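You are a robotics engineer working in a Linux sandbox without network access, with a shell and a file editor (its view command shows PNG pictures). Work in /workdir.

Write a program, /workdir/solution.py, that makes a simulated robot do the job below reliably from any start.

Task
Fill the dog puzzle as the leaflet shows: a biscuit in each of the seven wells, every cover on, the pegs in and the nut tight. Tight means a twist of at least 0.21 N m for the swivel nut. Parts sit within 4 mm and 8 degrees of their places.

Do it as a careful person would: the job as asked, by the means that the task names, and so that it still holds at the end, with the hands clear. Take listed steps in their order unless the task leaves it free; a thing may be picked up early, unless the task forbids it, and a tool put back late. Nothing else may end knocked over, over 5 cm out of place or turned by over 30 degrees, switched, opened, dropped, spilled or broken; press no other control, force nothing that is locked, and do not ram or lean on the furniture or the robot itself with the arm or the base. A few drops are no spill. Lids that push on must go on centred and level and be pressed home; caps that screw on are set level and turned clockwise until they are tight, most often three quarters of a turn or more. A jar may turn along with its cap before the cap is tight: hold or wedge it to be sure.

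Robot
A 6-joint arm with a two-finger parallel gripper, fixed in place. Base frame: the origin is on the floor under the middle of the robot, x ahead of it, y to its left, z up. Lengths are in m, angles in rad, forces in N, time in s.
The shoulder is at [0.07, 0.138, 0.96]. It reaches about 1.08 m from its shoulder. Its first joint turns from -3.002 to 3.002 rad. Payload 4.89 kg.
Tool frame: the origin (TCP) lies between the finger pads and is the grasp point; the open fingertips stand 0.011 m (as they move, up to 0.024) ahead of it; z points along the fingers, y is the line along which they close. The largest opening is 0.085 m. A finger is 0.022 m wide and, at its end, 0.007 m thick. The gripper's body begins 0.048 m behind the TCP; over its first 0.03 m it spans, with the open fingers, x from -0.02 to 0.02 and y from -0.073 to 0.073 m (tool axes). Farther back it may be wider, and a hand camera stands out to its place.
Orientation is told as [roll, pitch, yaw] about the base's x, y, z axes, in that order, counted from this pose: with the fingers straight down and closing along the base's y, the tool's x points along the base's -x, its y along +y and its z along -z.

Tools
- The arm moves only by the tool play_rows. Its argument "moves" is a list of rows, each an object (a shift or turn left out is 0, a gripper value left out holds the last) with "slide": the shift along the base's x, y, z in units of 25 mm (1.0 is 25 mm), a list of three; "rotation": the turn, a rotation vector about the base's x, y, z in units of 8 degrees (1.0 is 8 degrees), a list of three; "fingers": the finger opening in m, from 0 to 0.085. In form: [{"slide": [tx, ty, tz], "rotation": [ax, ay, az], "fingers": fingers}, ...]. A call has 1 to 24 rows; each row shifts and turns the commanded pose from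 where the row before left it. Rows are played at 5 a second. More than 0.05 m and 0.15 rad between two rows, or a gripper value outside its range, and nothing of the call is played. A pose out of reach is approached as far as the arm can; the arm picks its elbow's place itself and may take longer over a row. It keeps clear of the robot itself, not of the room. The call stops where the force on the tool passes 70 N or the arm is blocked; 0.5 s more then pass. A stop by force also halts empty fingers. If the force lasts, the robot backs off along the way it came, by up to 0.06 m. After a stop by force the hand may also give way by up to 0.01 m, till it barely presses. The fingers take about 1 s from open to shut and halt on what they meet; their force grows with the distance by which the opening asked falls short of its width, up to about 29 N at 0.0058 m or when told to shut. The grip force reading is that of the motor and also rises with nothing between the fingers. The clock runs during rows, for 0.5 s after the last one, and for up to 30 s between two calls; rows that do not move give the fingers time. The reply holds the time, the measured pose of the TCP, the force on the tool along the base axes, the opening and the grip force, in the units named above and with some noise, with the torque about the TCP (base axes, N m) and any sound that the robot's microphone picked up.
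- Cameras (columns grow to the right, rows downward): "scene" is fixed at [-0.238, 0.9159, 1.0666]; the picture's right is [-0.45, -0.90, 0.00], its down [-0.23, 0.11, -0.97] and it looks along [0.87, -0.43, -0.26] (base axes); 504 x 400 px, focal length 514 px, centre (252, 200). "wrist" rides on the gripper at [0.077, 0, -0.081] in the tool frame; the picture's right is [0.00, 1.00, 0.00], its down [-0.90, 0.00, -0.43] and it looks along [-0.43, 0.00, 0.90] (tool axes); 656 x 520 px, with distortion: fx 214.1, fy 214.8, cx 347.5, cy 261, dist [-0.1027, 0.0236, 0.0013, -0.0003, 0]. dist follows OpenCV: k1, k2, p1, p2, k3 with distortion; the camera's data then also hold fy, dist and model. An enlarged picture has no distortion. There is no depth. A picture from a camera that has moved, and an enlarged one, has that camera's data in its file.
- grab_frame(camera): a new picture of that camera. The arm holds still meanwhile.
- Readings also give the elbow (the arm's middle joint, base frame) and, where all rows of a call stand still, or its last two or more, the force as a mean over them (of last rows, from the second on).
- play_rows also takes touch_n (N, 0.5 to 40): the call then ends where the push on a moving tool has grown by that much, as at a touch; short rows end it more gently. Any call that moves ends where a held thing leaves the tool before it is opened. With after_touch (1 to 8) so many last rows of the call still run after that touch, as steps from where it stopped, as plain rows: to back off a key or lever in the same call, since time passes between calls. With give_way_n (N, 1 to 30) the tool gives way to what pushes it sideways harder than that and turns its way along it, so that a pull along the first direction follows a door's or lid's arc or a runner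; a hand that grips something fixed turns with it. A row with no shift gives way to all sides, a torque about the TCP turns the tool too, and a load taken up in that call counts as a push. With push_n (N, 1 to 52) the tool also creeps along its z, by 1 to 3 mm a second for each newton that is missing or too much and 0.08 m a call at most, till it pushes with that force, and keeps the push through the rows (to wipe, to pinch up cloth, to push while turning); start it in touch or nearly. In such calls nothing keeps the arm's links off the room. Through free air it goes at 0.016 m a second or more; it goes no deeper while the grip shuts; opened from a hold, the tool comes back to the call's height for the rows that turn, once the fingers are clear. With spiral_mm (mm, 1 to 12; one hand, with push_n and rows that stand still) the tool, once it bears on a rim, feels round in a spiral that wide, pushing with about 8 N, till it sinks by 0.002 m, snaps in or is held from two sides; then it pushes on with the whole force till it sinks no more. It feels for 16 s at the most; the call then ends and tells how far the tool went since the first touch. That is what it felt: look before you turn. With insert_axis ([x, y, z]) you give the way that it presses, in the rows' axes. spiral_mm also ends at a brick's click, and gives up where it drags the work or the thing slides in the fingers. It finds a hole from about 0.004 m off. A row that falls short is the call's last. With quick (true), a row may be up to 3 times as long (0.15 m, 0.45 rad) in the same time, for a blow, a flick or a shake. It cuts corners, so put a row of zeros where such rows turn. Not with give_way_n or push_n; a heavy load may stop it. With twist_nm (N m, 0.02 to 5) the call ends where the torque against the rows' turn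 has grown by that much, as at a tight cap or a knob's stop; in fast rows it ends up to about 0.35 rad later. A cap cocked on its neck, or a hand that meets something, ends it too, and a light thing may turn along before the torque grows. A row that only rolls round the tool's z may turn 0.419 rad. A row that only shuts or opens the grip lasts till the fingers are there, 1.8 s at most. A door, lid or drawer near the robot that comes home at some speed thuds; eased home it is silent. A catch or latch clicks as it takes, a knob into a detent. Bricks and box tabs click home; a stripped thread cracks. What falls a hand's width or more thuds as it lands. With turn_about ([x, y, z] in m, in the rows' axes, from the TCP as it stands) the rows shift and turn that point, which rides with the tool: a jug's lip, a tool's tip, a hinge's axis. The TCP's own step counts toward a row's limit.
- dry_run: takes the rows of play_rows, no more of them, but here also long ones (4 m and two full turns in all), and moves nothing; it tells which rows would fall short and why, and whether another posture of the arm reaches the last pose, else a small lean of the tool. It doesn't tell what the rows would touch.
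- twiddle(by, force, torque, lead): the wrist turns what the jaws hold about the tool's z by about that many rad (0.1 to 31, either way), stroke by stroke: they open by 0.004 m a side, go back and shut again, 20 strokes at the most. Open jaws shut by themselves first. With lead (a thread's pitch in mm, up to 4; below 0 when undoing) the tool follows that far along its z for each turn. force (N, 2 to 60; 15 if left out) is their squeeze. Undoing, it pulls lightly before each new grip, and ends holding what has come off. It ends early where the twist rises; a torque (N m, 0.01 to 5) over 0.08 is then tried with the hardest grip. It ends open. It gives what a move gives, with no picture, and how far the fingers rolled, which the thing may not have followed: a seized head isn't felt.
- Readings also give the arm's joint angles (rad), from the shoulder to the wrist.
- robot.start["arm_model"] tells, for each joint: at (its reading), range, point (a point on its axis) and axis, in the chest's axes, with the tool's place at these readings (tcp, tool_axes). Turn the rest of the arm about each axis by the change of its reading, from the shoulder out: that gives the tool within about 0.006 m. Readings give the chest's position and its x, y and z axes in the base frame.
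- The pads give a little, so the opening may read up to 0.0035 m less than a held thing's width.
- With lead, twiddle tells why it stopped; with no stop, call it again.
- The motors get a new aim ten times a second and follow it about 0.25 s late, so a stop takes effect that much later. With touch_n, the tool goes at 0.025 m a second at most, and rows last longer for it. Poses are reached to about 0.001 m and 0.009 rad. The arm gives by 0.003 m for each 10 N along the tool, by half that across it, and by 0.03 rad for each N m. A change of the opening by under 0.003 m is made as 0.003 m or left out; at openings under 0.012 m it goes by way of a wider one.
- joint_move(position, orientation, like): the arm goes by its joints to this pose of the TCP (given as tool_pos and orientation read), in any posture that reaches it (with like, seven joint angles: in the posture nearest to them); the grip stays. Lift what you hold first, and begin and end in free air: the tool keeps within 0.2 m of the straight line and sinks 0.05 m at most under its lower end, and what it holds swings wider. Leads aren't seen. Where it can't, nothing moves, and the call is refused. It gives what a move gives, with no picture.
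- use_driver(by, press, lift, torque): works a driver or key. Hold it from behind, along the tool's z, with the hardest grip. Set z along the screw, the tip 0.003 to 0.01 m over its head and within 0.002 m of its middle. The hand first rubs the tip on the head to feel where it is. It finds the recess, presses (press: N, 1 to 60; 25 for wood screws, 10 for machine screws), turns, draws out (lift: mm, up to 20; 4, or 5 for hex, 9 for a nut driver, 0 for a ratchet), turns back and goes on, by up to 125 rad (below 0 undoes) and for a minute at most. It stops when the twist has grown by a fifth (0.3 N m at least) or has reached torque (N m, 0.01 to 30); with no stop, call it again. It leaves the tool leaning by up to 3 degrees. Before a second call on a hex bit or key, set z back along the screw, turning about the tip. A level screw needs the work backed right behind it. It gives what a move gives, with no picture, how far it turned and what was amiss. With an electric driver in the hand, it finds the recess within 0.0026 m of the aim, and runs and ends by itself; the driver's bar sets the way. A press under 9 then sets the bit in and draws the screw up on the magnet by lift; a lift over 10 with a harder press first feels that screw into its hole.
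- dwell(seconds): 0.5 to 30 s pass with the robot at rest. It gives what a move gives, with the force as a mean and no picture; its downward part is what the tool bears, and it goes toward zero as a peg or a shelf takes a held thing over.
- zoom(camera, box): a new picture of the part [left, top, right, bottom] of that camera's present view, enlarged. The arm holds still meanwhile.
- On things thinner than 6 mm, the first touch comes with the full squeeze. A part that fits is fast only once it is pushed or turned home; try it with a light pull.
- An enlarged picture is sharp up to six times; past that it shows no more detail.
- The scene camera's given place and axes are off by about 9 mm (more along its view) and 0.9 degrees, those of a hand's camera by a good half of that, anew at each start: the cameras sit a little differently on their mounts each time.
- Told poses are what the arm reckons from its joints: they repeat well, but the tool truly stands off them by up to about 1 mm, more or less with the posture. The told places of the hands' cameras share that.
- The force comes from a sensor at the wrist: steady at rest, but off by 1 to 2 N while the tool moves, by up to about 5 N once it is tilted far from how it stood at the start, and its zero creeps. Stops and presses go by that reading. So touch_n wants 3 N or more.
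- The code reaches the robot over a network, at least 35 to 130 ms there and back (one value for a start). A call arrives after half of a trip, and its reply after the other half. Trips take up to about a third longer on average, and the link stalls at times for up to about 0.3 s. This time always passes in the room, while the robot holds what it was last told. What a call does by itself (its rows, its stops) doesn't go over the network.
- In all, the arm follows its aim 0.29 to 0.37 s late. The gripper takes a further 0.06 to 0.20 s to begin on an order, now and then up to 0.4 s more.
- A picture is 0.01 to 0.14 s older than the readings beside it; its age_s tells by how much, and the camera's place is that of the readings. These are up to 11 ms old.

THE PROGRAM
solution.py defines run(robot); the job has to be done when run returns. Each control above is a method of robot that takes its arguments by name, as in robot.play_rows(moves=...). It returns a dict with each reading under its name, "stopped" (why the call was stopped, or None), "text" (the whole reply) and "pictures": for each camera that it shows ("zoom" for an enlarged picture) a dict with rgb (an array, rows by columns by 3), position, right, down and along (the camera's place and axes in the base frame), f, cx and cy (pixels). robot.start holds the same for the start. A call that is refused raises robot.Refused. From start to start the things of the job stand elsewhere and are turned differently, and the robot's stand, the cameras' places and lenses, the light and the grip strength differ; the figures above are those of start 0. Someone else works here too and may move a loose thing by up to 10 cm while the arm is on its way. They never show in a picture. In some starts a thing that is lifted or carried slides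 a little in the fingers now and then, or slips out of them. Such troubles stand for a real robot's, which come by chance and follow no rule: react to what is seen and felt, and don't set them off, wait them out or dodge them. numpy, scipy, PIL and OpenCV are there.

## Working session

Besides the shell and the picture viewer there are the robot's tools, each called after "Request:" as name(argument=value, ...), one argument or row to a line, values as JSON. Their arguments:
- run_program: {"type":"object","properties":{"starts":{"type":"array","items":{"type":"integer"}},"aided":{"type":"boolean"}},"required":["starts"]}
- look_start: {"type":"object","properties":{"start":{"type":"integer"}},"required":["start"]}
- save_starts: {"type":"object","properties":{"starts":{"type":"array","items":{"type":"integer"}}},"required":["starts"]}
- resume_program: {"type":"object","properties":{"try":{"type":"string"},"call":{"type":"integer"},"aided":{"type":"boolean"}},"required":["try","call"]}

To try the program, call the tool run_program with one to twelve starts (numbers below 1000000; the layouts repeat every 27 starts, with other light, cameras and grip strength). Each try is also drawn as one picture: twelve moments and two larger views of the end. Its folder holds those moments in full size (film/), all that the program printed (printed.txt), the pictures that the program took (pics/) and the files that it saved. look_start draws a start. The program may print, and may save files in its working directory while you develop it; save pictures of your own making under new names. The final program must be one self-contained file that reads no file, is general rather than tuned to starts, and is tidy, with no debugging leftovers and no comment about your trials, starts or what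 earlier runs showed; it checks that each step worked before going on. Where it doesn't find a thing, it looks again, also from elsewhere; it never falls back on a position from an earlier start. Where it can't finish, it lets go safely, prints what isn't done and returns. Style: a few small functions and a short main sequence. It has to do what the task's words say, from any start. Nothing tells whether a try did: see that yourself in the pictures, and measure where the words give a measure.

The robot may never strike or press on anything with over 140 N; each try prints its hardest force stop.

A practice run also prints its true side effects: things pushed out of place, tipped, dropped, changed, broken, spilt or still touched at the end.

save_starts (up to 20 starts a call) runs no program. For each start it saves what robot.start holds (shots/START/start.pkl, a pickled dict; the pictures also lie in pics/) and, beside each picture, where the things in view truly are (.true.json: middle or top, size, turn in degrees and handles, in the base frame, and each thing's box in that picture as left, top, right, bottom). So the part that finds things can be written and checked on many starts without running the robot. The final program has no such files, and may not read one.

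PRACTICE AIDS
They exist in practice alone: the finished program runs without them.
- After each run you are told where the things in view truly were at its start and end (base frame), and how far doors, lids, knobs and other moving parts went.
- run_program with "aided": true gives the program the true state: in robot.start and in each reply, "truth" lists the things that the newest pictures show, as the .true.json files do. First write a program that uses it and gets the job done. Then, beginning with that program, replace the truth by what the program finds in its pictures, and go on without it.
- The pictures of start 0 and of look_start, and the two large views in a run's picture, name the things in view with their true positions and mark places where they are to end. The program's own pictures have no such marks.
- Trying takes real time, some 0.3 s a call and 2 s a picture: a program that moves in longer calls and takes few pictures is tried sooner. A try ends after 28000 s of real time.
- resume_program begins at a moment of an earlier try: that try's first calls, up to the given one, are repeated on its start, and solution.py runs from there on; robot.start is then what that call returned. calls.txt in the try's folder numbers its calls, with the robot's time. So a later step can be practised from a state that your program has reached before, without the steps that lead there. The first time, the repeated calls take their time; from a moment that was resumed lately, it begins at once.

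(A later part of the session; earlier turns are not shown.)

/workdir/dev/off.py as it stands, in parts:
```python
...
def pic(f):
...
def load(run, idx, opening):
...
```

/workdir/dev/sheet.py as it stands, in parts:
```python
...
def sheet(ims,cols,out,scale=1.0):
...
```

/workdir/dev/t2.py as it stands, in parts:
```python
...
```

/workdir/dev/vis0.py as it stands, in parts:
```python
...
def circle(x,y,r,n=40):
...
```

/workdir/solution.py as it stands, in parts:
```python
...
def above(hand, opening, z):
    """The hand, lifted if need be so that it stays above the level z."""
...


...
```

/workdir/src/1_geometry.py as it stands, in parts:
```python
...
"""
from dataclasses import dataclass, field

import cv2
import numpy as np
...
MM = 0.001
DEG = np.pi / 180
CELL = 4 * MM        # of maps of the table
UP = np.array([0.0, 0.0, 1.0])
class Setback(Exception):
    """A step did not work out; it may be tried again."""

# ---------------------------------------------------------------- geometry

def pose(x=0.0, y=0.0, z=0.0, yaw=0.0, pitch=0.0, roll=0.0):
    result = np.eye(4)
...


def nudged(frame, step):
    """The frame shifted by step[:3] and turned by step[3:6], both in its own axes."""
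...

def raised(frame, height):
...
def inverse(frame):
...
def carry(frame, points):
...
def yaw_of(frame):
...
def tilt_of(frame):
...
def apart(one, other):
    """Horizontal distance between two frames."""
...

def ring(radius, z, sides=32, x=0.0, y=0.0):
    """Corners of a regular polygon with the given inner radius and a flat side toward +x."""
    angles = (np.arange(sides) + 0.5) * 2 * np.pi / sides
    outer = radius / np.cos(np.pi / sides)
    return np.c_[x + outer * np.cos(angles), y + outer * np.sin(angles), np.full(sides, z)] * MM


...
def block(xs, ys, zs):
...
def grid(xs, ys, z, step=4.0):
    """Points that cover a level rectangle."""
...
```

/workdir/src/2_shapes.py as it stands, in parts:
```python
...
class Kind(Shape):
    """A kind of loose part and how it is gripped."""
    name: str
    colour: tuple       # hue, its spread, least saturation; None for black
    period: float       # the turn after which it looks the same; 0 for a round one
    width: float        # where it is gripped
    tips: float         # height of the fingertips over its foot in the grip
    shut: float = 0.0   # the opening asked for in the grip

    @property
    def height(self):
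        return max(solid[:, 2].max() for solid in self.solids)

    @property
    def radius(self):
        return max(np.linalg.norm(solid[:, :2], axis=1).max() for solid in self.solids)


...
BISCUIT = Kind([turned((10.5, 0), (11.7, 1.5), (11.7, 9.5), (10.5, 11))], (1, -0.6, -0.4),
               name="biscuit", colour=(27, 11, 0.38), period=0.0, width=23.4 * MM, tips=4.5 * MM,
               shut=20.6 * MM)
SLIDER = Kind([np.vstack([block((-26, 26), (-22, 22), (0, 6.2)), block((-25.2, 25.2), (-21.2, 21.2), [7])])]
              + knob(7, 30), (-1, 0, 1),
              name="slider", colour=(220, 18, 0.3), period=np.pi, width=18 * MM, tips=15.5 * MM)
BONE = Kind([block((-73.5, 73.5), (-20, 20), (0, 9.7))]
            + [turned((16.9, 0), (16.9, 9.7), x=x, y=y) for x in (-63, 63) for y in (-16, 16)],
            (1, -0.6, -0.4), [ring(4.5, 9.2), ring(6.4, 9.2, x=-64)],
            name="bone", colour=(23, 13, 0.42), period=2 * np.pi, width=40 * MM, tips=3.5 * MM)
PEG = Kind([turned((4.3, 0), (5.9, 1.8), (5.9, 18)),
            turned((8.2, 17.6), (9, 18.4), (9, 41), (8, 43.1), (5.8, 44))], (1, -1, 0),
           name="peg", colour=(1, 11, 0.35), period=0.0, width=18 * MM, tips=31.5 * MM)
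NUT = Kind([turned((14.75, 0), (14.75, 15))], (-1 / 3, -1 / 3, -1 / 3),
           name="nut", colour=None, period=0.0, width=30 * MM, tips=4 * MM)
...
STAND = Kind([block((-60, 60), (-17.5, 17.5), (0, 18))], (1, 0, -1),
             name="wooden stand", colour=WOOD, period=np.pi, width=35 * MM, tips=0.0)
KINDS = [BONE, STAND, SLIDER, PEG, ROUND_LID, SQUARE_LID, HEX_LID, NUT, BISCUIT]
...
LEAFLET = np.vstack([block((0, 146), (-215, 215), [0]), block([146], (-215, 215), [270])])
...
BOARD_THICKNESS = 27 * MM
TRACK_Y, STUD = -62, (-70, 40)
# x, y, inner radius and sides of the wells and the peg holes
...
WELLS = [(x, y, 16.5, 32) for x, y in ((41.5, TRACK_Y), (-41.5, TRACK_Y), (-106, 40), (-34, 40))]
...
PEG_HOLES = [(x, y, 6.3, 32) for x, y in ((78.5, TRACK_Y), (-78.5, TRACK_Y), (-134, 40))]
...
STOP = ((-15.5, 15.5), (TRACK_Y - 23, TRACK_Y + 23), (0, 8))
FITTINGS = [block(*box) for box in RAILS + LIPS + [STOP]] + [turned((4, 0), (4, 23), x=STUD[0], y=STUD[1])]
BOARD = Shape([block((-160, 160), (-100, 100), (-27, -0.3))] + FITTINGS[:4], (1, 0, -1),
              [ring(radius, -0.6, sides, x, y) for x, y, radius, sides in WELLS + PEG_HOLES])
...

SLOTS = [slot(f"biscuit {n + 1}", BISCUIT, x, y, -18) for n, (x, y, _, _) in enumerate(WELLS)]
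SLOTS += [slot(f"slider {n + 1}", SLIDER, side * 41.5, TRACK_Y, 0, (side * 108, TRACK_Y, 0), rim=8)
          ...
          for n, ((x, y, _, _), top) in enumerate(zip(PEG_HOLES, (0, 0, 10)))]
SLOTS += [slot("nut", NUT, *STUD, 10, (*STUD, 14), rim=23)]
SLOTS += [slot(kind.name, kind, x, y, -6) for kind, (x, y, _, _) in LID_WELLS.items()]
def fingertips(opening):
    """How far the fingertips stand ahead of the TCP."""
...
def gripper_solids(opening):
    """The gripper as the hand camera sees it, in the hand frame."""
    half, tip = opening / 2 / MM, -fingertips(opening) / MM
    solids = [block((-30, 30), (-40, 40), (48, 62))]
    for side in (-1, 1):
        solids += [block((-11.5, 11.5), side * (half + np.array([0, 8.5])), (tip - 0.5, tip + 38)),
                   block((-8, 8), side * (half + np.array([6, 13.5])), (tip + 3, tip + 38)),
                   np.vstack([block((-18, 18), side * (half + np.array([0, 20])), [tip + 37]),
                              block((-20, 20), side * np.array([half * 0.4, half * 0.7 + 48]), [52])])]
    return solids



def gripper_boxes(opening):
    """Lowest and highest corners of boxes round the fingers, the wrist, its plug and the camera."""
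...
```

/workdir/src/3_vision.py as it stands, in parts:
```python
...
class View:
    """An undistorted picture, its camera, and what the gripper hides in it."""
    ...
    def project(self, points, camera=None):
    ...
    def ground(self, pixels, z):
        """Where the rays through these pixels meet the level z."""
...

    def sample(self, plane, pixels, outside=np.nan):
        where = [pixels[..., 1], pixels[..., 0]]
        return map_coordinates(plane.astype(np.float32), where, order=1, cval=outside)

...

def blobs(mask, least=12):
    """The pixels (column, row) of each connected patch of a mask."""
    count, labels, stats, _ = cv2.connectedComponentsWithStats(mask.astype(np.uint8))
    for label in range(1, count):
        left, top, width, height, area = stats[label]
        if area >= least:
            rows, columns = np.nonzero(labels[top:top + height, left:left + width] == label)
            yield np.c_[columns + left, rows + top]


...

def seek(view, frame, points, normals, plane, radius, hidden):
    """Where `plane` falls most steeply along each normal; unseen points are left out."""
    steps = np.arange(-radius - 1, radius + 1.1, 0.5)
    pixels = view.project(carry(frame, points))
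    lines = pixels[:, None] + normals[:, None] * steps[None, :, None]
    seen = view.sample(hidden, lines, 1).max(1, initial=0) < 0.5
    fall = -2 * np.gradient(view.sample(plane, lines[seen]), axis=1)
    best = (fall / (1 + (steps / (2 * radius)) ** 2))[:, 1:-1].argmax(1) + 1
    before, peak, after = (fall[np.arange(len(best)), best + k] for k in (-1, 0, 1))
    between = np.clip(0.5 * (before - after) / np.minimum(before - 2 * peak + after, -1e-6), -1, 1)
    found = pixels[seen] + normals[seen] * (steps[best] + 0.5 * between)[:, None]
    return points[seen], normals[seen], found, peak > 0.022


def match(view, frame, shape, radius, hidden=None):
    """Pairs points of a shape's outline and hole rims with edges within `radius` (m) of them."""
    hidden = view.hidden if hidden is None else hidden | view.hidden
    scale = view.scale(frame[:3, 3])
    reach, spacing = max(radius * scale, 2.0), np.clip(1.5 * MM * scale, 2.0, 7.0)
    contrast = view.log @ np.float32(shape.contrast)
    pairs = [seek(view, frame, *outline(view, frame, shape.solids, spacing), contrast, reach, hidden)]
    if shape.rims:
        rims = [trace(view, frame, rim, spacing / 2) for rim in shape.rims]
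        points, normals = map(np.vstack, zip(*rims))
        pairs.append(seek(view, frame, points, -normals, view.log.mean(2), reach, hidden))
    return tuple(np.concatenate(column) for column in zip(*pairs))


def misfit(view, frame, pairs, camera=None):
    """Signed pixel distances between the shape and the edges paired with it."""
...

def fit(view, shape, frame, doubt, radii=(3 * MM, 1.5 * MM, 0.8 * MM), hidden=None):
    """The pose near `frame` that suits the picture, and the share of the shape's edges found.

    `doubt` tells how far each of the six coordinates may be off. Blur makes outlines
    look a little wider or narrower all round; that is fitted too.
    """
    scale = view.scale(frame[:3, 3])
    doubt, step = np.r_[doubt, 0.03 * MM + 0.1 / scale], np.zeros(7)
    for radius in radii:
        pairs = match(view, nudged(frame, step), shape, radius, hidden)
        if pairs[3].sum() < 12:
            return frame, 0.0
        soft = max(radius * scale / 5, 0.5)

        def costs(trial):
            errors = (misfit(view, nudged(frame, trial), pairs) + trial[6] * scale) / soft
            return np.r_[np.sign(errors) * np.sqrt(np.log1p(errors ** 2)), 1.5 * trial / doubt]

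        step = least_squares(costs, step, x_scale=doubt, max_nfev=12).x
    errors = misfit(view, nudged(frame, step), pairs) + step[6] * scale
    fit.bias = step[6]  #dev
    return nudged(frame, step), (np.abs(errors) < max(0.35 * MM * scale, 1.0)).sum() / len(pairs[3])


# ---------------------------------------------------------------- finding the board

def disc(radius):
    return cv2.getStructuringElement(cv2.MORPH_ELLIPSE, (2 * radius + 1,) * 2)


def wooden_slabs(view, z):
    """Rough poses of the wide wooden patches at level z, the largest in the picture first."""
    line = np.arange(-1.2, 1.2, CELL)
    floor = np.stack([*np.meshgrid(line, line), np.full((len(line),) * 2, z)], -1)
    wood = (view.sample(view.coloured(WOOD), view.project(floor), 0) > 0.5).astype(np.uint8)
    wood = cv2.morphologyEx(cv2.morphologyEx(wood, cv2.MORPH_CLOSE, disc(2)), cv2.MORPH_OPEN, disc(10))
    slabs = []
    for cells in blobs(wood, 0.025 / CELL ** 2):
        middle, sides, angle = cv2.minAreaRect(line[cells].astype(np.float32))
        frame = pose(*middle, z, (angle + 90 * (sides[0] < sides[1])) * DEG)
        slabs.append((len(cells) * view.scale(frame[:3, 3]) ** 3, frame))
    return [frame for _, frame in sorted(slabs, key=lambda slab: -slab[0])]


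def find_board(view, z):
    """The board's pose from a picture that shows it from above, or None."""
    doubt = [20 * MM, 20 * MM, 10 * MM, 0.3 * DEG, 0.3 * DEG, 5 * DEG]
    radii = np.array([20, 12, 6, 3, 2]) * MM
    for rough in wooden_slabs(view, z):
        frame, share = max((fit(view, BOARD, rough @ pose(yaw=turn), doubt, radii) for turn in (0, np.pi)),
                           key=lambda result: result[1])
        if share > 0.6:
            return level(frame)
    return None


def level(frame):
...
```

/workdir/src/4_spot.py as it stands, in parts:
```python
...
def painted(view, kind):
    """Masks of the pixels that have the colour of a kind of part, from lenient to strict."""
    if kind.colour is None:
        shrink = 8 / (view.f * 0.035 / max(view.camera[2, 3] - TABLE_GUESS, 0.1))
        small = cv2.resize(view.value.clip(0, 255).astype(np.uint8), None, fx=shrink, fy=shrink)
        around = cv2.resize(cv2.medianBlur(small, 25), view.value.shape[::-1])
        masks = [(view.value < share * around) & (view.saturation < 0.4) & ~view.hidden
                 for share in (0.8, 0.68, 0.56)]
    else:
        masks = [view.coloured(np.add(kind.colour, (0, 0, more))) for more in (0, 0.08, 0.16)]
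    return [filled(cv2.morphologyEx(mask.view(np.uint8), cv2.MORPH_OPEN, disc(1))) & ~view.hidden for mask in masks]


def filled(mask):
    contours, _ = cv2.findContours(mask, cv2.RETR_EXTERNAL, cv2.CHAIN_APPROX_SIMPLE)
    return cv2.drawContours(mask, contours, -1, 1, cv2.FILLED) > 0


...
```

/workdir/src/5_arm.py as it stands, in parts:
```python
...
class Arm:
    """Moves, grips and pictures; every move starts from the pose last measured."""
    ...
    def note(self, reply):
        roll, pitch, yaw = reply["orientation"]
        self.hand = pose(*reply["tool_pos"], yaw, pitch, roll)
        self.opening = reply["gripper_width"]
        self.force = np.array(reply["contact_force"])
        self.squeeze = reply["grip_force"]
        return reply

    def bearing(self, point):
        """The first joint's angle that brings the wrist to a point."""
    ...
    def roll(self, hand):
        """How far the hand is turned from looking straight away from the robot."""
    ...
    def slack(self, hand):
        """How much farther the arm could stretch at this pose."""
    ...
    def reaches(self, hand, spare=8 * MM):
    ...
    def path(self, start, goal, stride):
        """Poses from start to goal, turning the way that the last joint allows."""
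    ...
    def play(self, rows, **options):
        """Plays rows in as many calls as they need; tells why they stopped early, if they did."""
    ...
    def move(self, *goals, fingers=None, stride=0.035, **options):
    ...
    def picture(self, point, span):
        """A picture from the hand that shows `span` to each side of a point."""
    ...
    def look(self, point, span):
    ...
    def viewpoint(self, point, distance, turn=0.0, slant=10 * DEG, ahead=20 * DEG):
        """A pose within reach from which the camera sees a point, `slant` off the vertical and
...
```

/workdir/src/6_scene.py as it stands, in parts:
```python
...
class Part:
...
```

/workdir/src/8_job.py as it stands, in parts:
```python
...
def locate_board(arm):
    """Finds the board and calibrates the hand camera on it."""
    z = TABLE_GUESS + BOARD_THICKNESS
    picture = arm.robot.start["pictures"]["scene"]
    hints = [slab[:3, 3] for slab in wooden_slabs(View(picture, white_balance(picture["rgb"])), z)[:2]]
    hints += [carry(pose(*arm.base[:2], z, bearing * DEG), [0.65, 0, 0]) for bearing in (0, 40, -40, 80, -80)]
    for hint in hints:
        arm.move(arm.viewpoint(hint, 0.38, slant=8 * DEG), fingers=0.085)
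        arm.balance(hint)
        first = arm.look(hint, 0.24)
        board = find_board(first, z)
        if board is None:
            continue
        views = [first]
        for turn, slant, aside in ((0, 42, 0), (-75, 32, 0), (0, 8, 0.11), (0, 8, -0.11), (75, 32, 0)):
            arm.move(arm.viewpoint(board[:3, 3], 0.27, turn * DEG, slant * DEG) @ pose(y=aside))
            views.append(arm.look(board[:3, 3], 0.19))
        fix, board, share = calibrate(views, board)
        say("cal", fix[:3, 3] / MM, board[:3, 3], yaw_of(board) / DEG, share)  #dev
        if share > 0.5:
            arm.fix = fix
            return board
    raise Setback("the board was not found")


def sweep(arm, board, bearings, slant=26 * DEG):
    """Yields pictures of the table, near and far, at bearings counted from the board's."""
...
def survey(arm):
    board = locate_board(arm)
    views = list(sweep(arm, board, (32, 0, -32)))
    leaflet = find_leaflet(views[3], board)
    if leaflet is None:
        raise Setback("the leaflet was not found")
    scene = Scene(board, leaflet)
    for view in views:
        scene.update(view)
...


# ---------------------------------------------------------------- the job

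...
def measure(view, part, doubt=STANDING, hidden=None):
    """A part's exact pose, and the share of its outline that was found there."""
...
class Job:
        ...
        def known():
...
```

```bash
cd /workdir; for s in 7 0; do echo == $s; grep -v '^\.$' runs/012_start$s/printed.txt | awk '/^slider 1/{f=1} f' | grep -v -E '^  (board|press)' | cut -c1-150 | awk '/^hexagonal/{exit} {print}' | head -90; done
```

```text
== 7
slider 1
  seen [0.3867 0.3936 0.7391] 165.7 0.93 1.
  grip 17.7 42.7 [0.8256 0.6973 0.263 ] roll 10.57 -15.02 lean 0. True
  held [ 0.35 -0.4   0.   -0.   -0.    0.17  0.92] [ 0.36 -0.41  0.14 -0.17 -0.62  0.08  0.91]
  down [ 0.5478  0.2315 -0.0968] [-0.5  0.8  0.7]
  slid [65.36  0.16  0.  ] [-1.6  0.1  4.3]
  slid [-0.0575  0.0387 -0.0982] [2.9 0.8 4.4]
slider 2
  seen [0.6814 0.2771 0.7391] 138.15 0.97 1.
  grip 17.7 42. [ 0.0066  0.1079 -0.4341] roll 35.47 -5.41 lean 0. True
  held [ 0.56 -0.78  0.   -0.   -0.   -0.38  0.91] [ 0.61 -0.72  1.54 -0.14 -4.51 -0.3   0.93]
  down [ 0.4431  0.196  -0.2273] [-0.5  0.5  1.3]
  slid [-28.64   1.1   -0.13] [-1.5 -0.4  5.8]
  slid [ 0.1416  0.8502 -0.3251] [-0.9  0.5  5.4]
bone
  seen [0.0662 0.6973 0.7392] 138.99 0.97 0.88
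  grip 40. 42.8 [-0.3023 -0.2213  0.6862] roll 60.58 -91.84 lean 0. True
  held [ 0.07 -0.48 -0.01 -0.   -0.   -0.36  0.71] [ 0.17 -0.18 -0.41  1.77 -0.08 -0.07  0.74]
  down [-0.0375  0.9155  0.0139] [-0.6  0.2 -0.2]
peg 1
  seen [0.6112 0.6015 0.7392] 0. 0.91 0.95
  grip 17.7 42.9 [ 0.8262  0.7464 -0.8415] roll 6.95 -47.76 lean 0. True
  held [-1.69 -0.2   0.01 -0.   -0.    0.    0.6 ] [ 1.47 -0.5  -5.82 -0.12 -0.31 -0.    0.98]
  down [ 0.05 -0.09 -1.76] [-0.5  0.6  0.8]
  home [ 0.15  0.11 -1.86] [-3.4 -1.2 14.8]
peg 2
  seen [0.5278 0.2466 0.7393] -0. 0.92 0.98
  grip 17.7 42.7 [-0.5581  0.4422  0.8198] roll 1.87 57.25 lean 0. True
  held [-0.52 -0.43 -0.   -0.   -0.    0.    0.64] [ 1.38 -0.55 -3.38  0.14  0.38 -0.    0.93]
  down [ 0.12  0.28 13.12] [ 0.   3.1 -0.4]
  held [ 0.04 -0.02 -0.   -0.   -0.   -0.    0.94] [ 0.36 -0.09 -0.38 -0.11 -0.08  0.    0.93]
  down [ 0.47  0.74 -2.29] [-0.4  1.1  0.7]
  home [ 0.57  0.94 -2.39] [-2.6 -0.8 14.3]
peg 3
  seen [0.9154 0.3597 0.7393] 0. 0.92 0.97
  grip 17.7 42.9 [-0.0953 -0.0391  0.5476] roll 0.5 -7.31 lean 8. True
  held [-0.22 -0.56  0.03  0.   -0.   -0.    0.93] [ 1.14 -0.66 -1.87 -0.06  0.16  0.01  0.94]
  down [ 0.44 -0.25  5.91] [-0.7 -0.1  0.2]
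  home [ 0.4435 -0.4542 -0.0865] [-3.  -2.7 14.9]
nut
  seen [0.4699 0.3225 0.7393] -0. 0.97 0.99
  grip 29.9 42.9 [0.2298 0.4392 0.4244] roll 6.68 -1.68 lean 0. True
  held [ 0.36 -0.58 -0.    0.    0.   -0.    0.99] [ 0.59 -0.64 -0.26 -0.87 -0.35  0.    0.97]
  down [ 0.21 -0.33  3.66] [-1.1  0.5  1.1]
  twiddle 18.33 7 None 15.36
  twiddle 15.71 6 None 13.95
  twiddle 3.65 4 the twist at the wrist rose to the torque asked for 13.97
  twiddle 0.16 2 the twist at the wrist rose to the torque asked for 14.17
round lid
  seen [0.6343 0.1844 0.7392] -0. 0.99 0.88
  grip 17.7 42.8 [0.274  0.0611 0.1432] roll -5.98 -159.86 lean 22. True
  held [-0.05 -0.52  0.03  0.   -0.   -0.    0.6 ] [ 1.21 -0.85 -0.05 -0.5  -3.56  0.22  0.71]
  down [0.0688 0.3914 0.1651] [-1.1  0.8  0.2]
  home [0.0688 0.3914 0.1651] [-3.7 -1.6 13.7]
square lid
  seen [0.6087 0.3297 0.7393] 40.02 0.99 1.
  grip 17.7 42.4 [ 0.4693  0.2359 -0.1648] roll 6.09 -2.77 lean 0. True
  held [ 0.34 -0.51 -0.   -0.   -0.    0.03  0.97] [ 1.01 -0.5  -0.28  0.19 -1.41 -0.01  0.97]
  down [ 0.4997  0.0455 -0.0528] [-1.3  0.3  0.4]
  home [ 0.5997  0.1455 -0.0528] [-4.7 -2.1 13.2]
== 0
slider 1
  seen [0.7445 0.4688 0.7382] 43.26 0.95 1.
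  grip 17.5 28.2 [ 0.2475  0.0794 -0.4457] roll 3.14 -3.27 lean 0. True
  held [ 0.21 -0.37  0.   -0.   -0.    0.03  0.98] [ 0.19 -0.55  0.31 -1.18 -0.71 -0.36  0.96]
  down [ 0.2209 -0.373   0.2479] [ 0.2 -1.5 -0.1]
  slid [64.2  -0.51  0.15] [ 0.5 -1.6  0.1]
  slid [-0.1322 -0.6901  0.0493] [ 0.6 -0.3 -0.5]
slider 2
  seen [0.9897 0.156  0.7382] 154.88 0.93 1.
  grip 17.5 29.4 [ 0.0148  0.2268 -1.0442] roll 3.66 47.91 lean 8. True
  STOP stopped in row 9: the held thing left the tool; the commanded pose is now the measured one
  LOST [0.835  0.2643 0.8527] 0. 23.
slider 2: the slider slipped out of the fingers
slider 2
  seen [0.9005 0.2179 0.7382] 172.15 0.88 1.
  seen [0.9005 0.2186 0.7382] 172.07 0.96 1.
  grip 17.5 29.3 [ 0.1426 -0.0531 -0.3991] roll -28.64 0.58 lean 0. True
  held [ 0.16 -0.24  0.   -0.01  0.   -1.85  0.81] [-0.18 -0.6   1.53 -1.45 -2.08 -2.42  0.95]
  down [ 0.21  0.17 -1.13] [-0.1 -2.4  2.7]
  slid [-37.75  -0.4   -1.53] [ 0.  -1.8  4.8]
  slid [-35.58  -0.65  -1.43] [-0.3 -2.1  5.2]
  slid [-10.73  -0.69  -1.43] [ 2.1 -2.6  4.4]
bone
bone: the bone cannot be gripped where it lies
bone
bone: the bone cannot be gripped where it lies
bone
bone: the bone cannot be gripped where it lies
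peg 1
  seen [0.6512 0.452  0.7382] 0. 0.91 0.97
  grip 17.5 28.5 [ 0.5478 -0.3291  0.0706] roll 2.96 -2.79 lean 0. True
  held [ 0.36 -0.07 -0.    0.   -0.   -0.    0.97] [ 1.27 -0.03 -1.33  0.21  0.17  0.    0.98]
  down [-0.296   0.1555 -0.1035] [ 0.3 -1.4 -0.2]
  home [-0.296   0.2555 -0.1035] [-3.1 -3.3 14.6]
peg 2
  seen [0.8017 0.5237 0.7381] 0. 0.93 0.98
  grip 17.5 28.8 [-0.2209  0.111  -0.6847] roll 3.32 -0.09 lean 4. True
  held [-0.06 -0.2   0.    0.   -0.    0.    0.92] [ 0.73 -0.11 -1.46  0.23  0.76 -0.01  0.91]
  down [-1.3  -0.39  9.99] [ 1.  -1.   1.2]
  held [-0.69  3.1   0.05  0.    0.   -0.    0.28] [ 2.78 -3.53  0.67 -9.33 -6.05  0.6   0.29]
  down [0.11 0.34 9.67] [ 0.9 -1.   0.2]
  held [-0.04 -0.52  0.    0.   -0.   -0.    0.28] [ 3.15  0.99  1.28  2.47 -6.79 -0.18  0.39]
  down [0.01 0.58 9.61] [ 0.9 -1.   0.7]
peg 2: the peg does not go in
peg 2
  seen [0.7426 0.3541 0.7385] -0. 0.92 0.95
  grip 17.5 29. [0.4965 0.0786 0.6824] roll -2.39 -0.14 lean 0. True
  held [-0.09 -0.36 -0.    0.   -0.   -0.    0.95] [ 0.69 -0.26 -1.31  0.24  0.41 -0.    0.89]
  down [-1.72 -1.36 12.05] [ 0.9 -1.1 -0.5]
  SPIRAL [-3.32 -3.46 11.05] [ 3.5 -1.7  7.5]
  held [ 2.75 -1.48  0.01  0.   -0.    0.    0.32] [ 5.84  3.23  1.91  7.9  -7.65  0.04  0.28]
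  down [-0.31 -0.72 11.12] [ 0.8 -1.1  0.4]
  STOP stopped in row 6: it sank and bears again, or is held from two sides; the commanded pose is now the measured one
  SPIRAL [-3.71 -3.42  3.12] [ 1.1 -1.2  0.2]
  held [ 1.42  1.85 -0.   -0.   -0.    0.    0.24] [ 5.51  0.85  1.93 -3.27 -8.52  0.02  0.36]
  down [-0.37  0.38 10.98] [ 0.7 -1.2  0.4]
  STOP stopped in row 6: it sank and bears again, or is held from two sides; the commanded pose is now the measured one
  SPIRAL [-0.97 -0.82  2.98] [ 0.6 -1.  -0.2]
peg 2: the peg does not go in
peg 2
  seen [0.677  0.3624 0.7384] -0. 0.51 0.16
peg 2: what looked like a peg does not have its shape
peg 3
  seen [0.679  0.3638 0.7384] 0. 0.5 0.21
peg 3: what looked like a peg does not have its shape
peg 3
  seen [0.6772 0.3626 0.7384] -0. 0.51 0.16
peg 3: what looked like a peg does not have its shape
peg 3
peg 3: no peg was found
nut
  seen [0.6958 0.1858 0.7384] -0. 0.97 0.97
  grip 29.3 28.7 [ 0.3885 -0.3897  0.0741] roll -4.63 6.52 lean 0. True
  held [ 0.46 -0.4  -0.    0.   -0.   -0.    0.98] [ 0.67 -0.3  -0.25  1.22 -0.35 -0.    1.  ]
  down [ 0.45 -0.05  3.35] [ 1.5 -1.5  0.1]
  twiddle 18.5 7 None 14.65
  twiddle 15.71 6 None 12.86
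  twiddle 3.49 4 the twist at the wrist rose to the torque asked for 12.35
  twiddle 0. 2 the twist at the wrist rose to the torque asked for 12.45
round lid
  seen [0.8095 0.3117 0.7385] -0. 0.99 0.97
  grip 17.5 28.9 [ 0.7746  0.2324 -0.0916] roll 1.91 -7.1 lean 0. False
  held [ 0.14 -0.37 -0.    0.   -0.   -0.    0.95] [  7.31  -1.78  -1.69  -3.12 -11.15   0.01   0.69]
  down [1.11 1.24 6.2 ] [ 0.8 -1.2  3.5]
  SPIRAL [-0.89  3.34  6.3 ] [ 1.3 -2.6  8.4]
  held [ 1.59  0.36 -0.   -0.    0.    0.    0.59] [-0.04  0.03  1.07  0.11  3.89 -0.    1.  ]
  down [-1.36 -0.27  7.88] [ 1.4 -0.2  2.5]
  SPIRAL [-2.86 -3.07  6.68] [ 2.8 -2.1  7.3]
  held [ 3.83 -0.11 -0.27 -0.    0.    0.    0.77] [  7.71  -1.64  -1.3   -3.43 -13.2    0.22   0.76]
  down [-0.82  0.34  6.9 ] [ 2.3 -0.1  2.5]
```

```bash
cd /workdir; cat >> dev/off.py <<'E'
KN={k.name:k for k in KINDS}
def entries(run): return pickle.load(open(f'/workdir/runs/{run}/log.pkl','rb'))
_z={}
def eview(run,e):
    if run not in _z: _z[run]=sorted(glob.glob(f'/workdir/runs/{run}/pics/*zoom.png'),key=lambda f:int(f.split('/')[-1].split('_')[0]))
    p=pic(_z[run][e['index']]); v=View(p,e['gains'],e['fix'],e['hand'],e['opening']); v.rgb=p['rgb']; return v
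def overlay(v,kind,frame,hidden=None,r=0.8*MM):
    im=v.rgb[:,:,::-1].copy()
    pts,n,found,clear=match(v,frame,kind,r,hidden)
    for a in v.project(carry(frame,pts)): cv2.circle(im,tuple(np.round(a).astype(int)),1,(0,255,255),-1)
    cs,_=cv2.findContours(v.hidden.astype(np.uint8),cv2.RETR_LIST,cv2.CHAIN_APPROX_NONE); cv2.drawContours(im,cs,-1,(0,255,0),1)
    return im
E
cat > dev/t4.py <<'E'
from off import *
ims=[]
for run,kind,ns in (('012_start0','peg',(0,1)),('012_start7','peg',(0,3)),('012_start7','bone',(0,)),('012_start7','slider',(1,))):
    E=[e for e in entries(run) if e['tag']=='held' and e['kind']==kind]
    for n in ns:
        e=E[n]; v=eview(run,e); f,s=measure(v,Part(KN[kind],e['frame'])); print(run,kind,s,fit.bias/MM)
        ims.append(overlay(v,KN[kind],f))
sheet(ims,3,'/workdir/view/a.png',1)
E
python3 dev/t4.py
```

```text
012_start0 peg 0.967741935483871 -0.0886778432077488
012_start0 peg 0.9193548387096774 -0.04272828889660802
012_start7 peg 0.6 -0.028699024005300573
012_start7 peg 0.9264705882352942 -0.10883794945218704
012_start7 bone 0.7128712871287128 -0.17900859576552067
012_start7 slider 0.9146341463414634 0.013697417896961843
```

View /workdir/view/a.png

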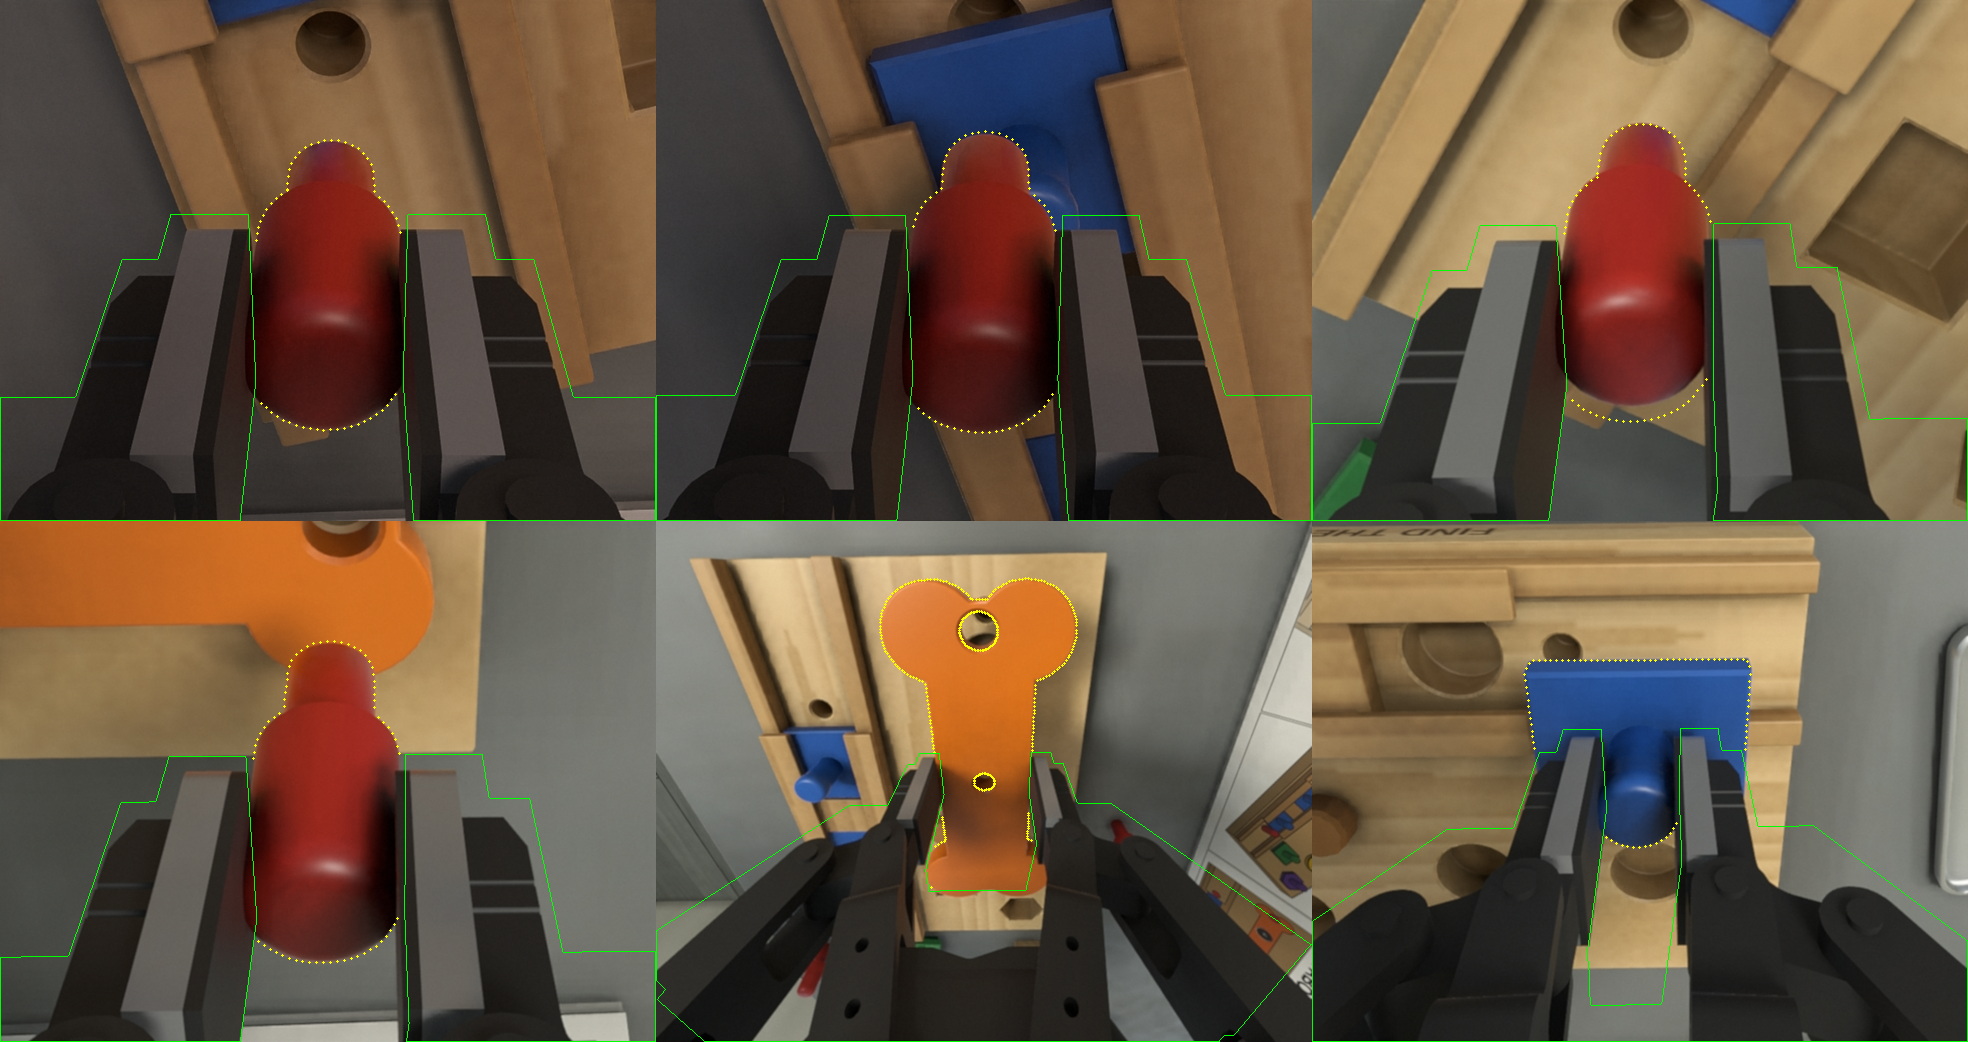

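```bash
cd /workdir; python3 - <<'E'
def sub(f,*pairs):
    s=open(f).read()
    for a,b in pairs:
        assert a in s,(f,a)
        s=s.replace(a,b)
    open(f,'w').write(s)
sub('src/2_shapes.py',("(9, 41), (8, 43.1), (5.8, 44)","(9, 40.6), (7.9, 42.9), (5.6, 44)"),("(*STUD, 14), rim=23","(*STUD, 17.5), rim=23"),
 ("BISCUIT, x, y, -18)","BISCUIT, x, y, -19, (x, y, -3))"),("(tip + 3, tip + 38)","(tip + 4, tip + 38)"),
 ('''    @property
    def radius(self):''','''    @property
    def centre(self):
        """The middle of its bulk."""
        volumes = [np.ptp(solid, axis=0).prod() for solid in self.solids]
        return np.average([solid.mean(0) for solid in self.solids], axis=0, weights=volumes)

    @property
    def radius(self):'''))
s=open('src/3_vision.py').read()
a=s.index("def fit("); b=s.index("# ---------------------------------------------------------------- finding the board")
s=s[:a]+'''def fit(views, shape, frame, doubt, radii):
    """The pose near `frame` that suits the pictures, and the share of the shape's edges found.

    `doubt` tells how far each of the six coordinates may be off, `radii` how far from the shape
    its edges are sought in each round. Blur widens or narrows outlines; that is fitted too.
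    """
    scales = [view.scale(frame[:3, 3]) for view in views]
    scale = np.mean(scales)
    doubt, step = np.r_[doubt, 0.03 * MM + 0.1 / scale], np.zeros(7)

    def errors(trial):
        return np.concatenate([misfit(view, nudged(frame, trial), pair) / own + trial[6]
                               for view, pair, own in zip(views, pairs, scales)])

    def costs(trial):
        ratios = errors(trial) / max(radius / 5, 0.5 / scale)
        return np.r_[np.sign(ratios) * np.sqrt(np.log1p(ratios ** 2)), 1.5 * trial / doubt]

    for radius in np.multiply(radii, MM):
        pairs = [match(view, nudged(frame, step), shape, radius) for view in views]
        clear = np.concatenate([pair[3] for pair in pairs])
        if clear.sum() < 12:
            return frame, 0.0
        step = least_squares(costs, step, x_scale=doubt, max_nfev=12).x
    return nudged(frame, step), (np.abs(errors(step)) < max(0.35 * MM, 1 / scale)).sum() / len(clear)


'''+s[b:]
open('src/3_vision.py','w').write(s)
sub('src/3_vision.py',("    radii = np.array([20, 12, 6, 3, 2]) * MM\n",""),
 ("""max((fit(view, BOARD, rough @ pose(yaw=turn), doubt, radii) for turn in (0, np.pi)),
                           key=lambda result: result[1])""","""best(fit([view], BOARD, rough @ pose(yaw=turn), doubt, (20, 12, 6, 3, 2)) for turn in (0, np.pi))"""),
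 ("def match(view, frame, shape, radius, hidden=None):","def match(view, frame, shape, radius):"),
 ("    hidden = view.hidden if hidden is None else hidden | view.hidden\n",""),(", reach, hidden)",", reach)"),
 ("plane, radius, hidden):","plane, radius):"),("view.sample(hidden, lines, 1)","view.sample(view.hidden, lines, 1)"),
 ('''    def sample(self''','''    def behind(self, things):
        """The same picture with the pixels hidden that these (frame, solids) cover."""
        other = copy(self)
        for frame, solids in things:
            other.hidden = other.hidden | grown(self.cover(frame, solids))
        return other

    def sample(self'''),
 ('''def blobs(''','''def disc(radius):
    return cv2.getStructuringElement(cv2.MORPH_ELLIPSE, (2 * radius + 1,) * 2)


def grown(mask):
    return cv2.dilate(mask.view(np.uint8), disc(2)) > 0


def filled(mask):
    contours, _ = cv2.findContours(mask, cv2.RETR_EXTERNAL, cv2.CHAIN_APPROX_SIMPLE)
    return cv2.drawContours(mask, contours, -1, 1, cv2.FILLED) > 0


def blobs('''),
 ('''board

def disc(radius):
    return cv2.getStructuringElement(cv2.MORPH_ELLIPSE, (2 * radius + 1,) * 2)


''','''board

'''),
 ("    wood = cv2.morphologyEx(cv2.morphologyEx(wood, cv2.MORPH_CLOSE, disc(2)), cv2.MORPH_OPEN, disc(10))\n","    wood = cv2.morphologyEx(cv2.morphologyEx(wood, cv2.MORPH_CLOSE, disc(2)), cv2.MORPH_OPEN, disc(10))\n"))
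sub('src/1_geometry.py',("from dataclasses","from copy import copy\nfrom dataclasses"),('''def ring(''','''def best(results):
    """The (thing, score) pair with the highest score."""
    return max(results, key=lambda result: result[1])


def ring('''),('''

# ---------------------------------------------------------------- geometry''','''

class Failure(Exception):
    """The job cannot be finished."""


# ---------------------------------------------------------------- geometry'''))
s=open('src/4_spot.py').read()
a=s.index("def filled(")
s=s[:a]+'''def overlap(view, kind, frame, patch):
    """How well a part in this pose covers a patch of pixels (0 to 1), and the middle of what it covers."""
    cover = view.cover(frame, kind.solids) & ~view.hidden
    moments = cv2.moments(cover.view(np.uint8), True)
    shared = cover[patch[:, 1], patch[:, 0]].sum()
    middle = np.array([moments["m10"], moments["m01"]]) / moments["m00"] if moments["m00"] else patch.mean(0)
    return shared / (moments["m00"] + len(patch) - shared), middle


def attitudes(kind, tilts, step=15 * DEG):
    """Turns of a part about its foot: upright, or tilted every way by the given degrees."""
    spins = np.arange(0, max(min(kind.period, np.pi), DEG), 2 * step)
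    for tilt in tilts:
        for yaw in np.arange(0, 2 * np.pi if tilt % 180 else max(kind.period, DEG), step):
            for spin in spins if tilt % 180 else [0]:
                yield pose(yaw=yaw, pitch=tilt * DEG) @ pose(yaw=spin)


def lay_over(view, kind, patch, attitude, z):
    """The pose in which a part, resting on level z, best covers a patch, and how well it does."""
    frame = raised(attitude, z - carry(attitude, np.vstack(kind.solids))[:, 2].min())
    centre = carry(frame, kind.centre)
    target = view.ground(patch.mean(0), centre[2])
    frame = pose(*(target - centre)) @ frame
    frame = pose(*(target - view.ground(overlap(view, kind, frame, patch)[1], centre[2]))) @ frame
    return frame, overlap(view, kind, frame, patch)[0]


def triangulate(views, pixels):
    """The point nearest to the rays through one pixel of each picture."""
    origins = [view.camera[:3, 3] for view in views]
    rays = [view.ground(pixel, 0) - origin for view, pixel, origin in zip(views, pixels, origins)]
    across = [np.eye(3) - np.outer(ray, ray) / (ray @ ray) for ray in rays]
    return np.linalg.solve(sum(across), sum(matrix @ origin for matrix, origin in zip(across, origins)))


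def find_pose(views, kind, patches):
    """The pose of a part that may lie any way, from its patches in pictures from several sides."""
    def score(frame):
        return np.mean([overlap(view, kind, frame, patch)[0] for view, patch in zip(views, patches)])

    def centred(frame):
        middles = [overlap(view, kind, frame, patch)[1] for view, patch in zip(views, patches)]
        return pose(*(centre - triangulate(views, middles))) @ frame

    centre = triangulate(views, [patch.mean(0) for patch in patches])
    tilts = {BONE: (0, 15), BISCUIT: (0, 25, 55, 90), NUT: (0, 25, 55, 90)}.get(kind, (0, 25, 55, 90, 123, 180))
    frames = [pose(*(centre - carry(turn, kind.centre))) @ turn for turn in attitudes(kind, tilts, 20 * DEG)]
    frames = sorted(map(centred, sorted(frames, key=score)[-24:]), key=score)[-5:]
    if kind is BONE:
        frames += [frame @ pose(yaw=np.pi) for frame in frames]
    return best(measure(views, kind, frame, 2 * FREE, (5, 3, 2, 1, 0.8)) for frame in frames)


STANDING = np.array([4 * MM, 4 * MM, 0.02 * MM, 0.01 * DEG, 0.01 * DEG, 6 * DEG])
FREE = np.array([4 * MM, 4 * MM, 2 * MM, 8 * DEG, 8 * DEG, 6 * DEG])


def measure(views, kind, frame, doubt=STANDING, radii=(4, 2, 1, 0.8)):
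    """A part's exact pose, and the share of its outline that was found there."""
    return fit(views, kind, frame, doubt * [1, 1, 1, 1, 1, 1 if kind.period else 1e-3], radii)
'''
open('src/4_spot.py','w').write(s)
sub('src/5_arm.py',('''        self.squeeze = reply["grip_force"]
''','''        self.squeeze = reply["grip_force"]
        self.clock = reply["clock"]  #dev
        if self.clock > CAP: raise Failure("dev cap")  #dev
'''))
E
cat > src/6_scene.py <<'E'


# ---------------------------------------------------------------- what stands where

@dataclass(eq=False)
class Part:
    kind: Kind
    frame: np.ndarray
    score: float = 1.0      # how well it matched the picture

    @property
    def middle(self):
        return carry(self.frame, self.kind.centre)

    @property
    def body(self):
        return self.frame, self.kind.solids


def roof(frame, solid):
    """Points over the footprint of a convex solid, at the height of its top."""
    corners = carry(frame, solid)
    hull = cv2.convexHull(corners[:, :2].astype(np.float32))[:, 0].astype(float)
    rim = np.vstack([np.linspace(a, b, int(np.linalg.norm(b - a) / CELL) + 1, endpoint=False)
                     for a, b in zip(hull, np.roll(hull, -1, 0))])
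    rings = np.linspace(0, 1, int(min(cv2.minAreaRect(hull.astype(np.float32))[1]) / 0.012) + 2)
    points = (rim.mean(0) + rings[:, None, None] * (rim - rim.mean(0))).reshape(-1, 2)
    return np.c_[points, np.full(len(points), corners[:, 2].max())]


class Scene:
    """The board, the leaflet and the parts as they were last seen."""

    def __init__(self, board, leaflet):
        self.board, self.leaflet = board, leaflet
        self.loose = []
        self.done = []          # slots that have been filled
        self.stray = None       # the kind of part that may have fallen over or lie on the board
        self.vacated = []       # points of the table from which parts were taken
        self.doubted = []       # points at which a close look found no part that could be taken
        self.bumps = []         # points at which the fingers met something unseen

    @property
    def table(self):
        return self.board[2, 3] - BOARD_THICKNESS

    def on_board(self, point):
        return np.all(np.abs(carry(inverse(self.board), point)[:2]) < np.array([160, 100]) * MM)

    def of_kind(self, kind):
        return [part for part in self.loose if part.kind is kind]

    def covers(self):
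        """The parts that have been put on top of the board."""
        return [Part(slot.kind, self.board @ slot.place) for slot in self.done if slot.kind is not BISCUIT]

    def leaflet_points(self):
        points = grid((0, 146), (-225, 225), 0, step=6)
        return carry(self.leaflet, points + np.outer(points[:, 0], UP) * 270 / 146 - [10 * MM, 0, 0])

    def obstacles(self, without=None):
        """Points on top of all that the gripper has to keep clear of."""
        parts = [part for part in self.loose if part is not without and part.score > 0.6] + self.covers()
        return np.vstack([self.leaflet_points(), carry(self.board, grid((-160, 160), (-100, 100), 0, step=7))]
                         + [roof(self.board, solid) for solid in FITTINGS] + self.bumps
                         + [roof(part.frame, solid) for part in parts for solid in part.kind.solids])

    def explained(self, view, kind):
        """The pixels where the colour of a kind of part has some other reason."""
        things = [(self.leaflet, [LEAFLET])] + [part.body for part in self.covers() if part.kind is kind]
        if kind in (BONE, STAND, BISCUIT, NUT):
            wells = [ring(radius + 1, 0, sides, x, y) for x, y, radius, sides in WELLS + PEG_HOLES]
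            things.append((self.board, BOARD.solids if kind is not self.stray else wells * (kind is not BONE)))
        if kind in (STAND, BISCUIT):
            things += [part.body for part in self.loose + self.covers()
                       if part.kind in (STAND, BONE) and part.kind is not kind and part.score > 0.6]
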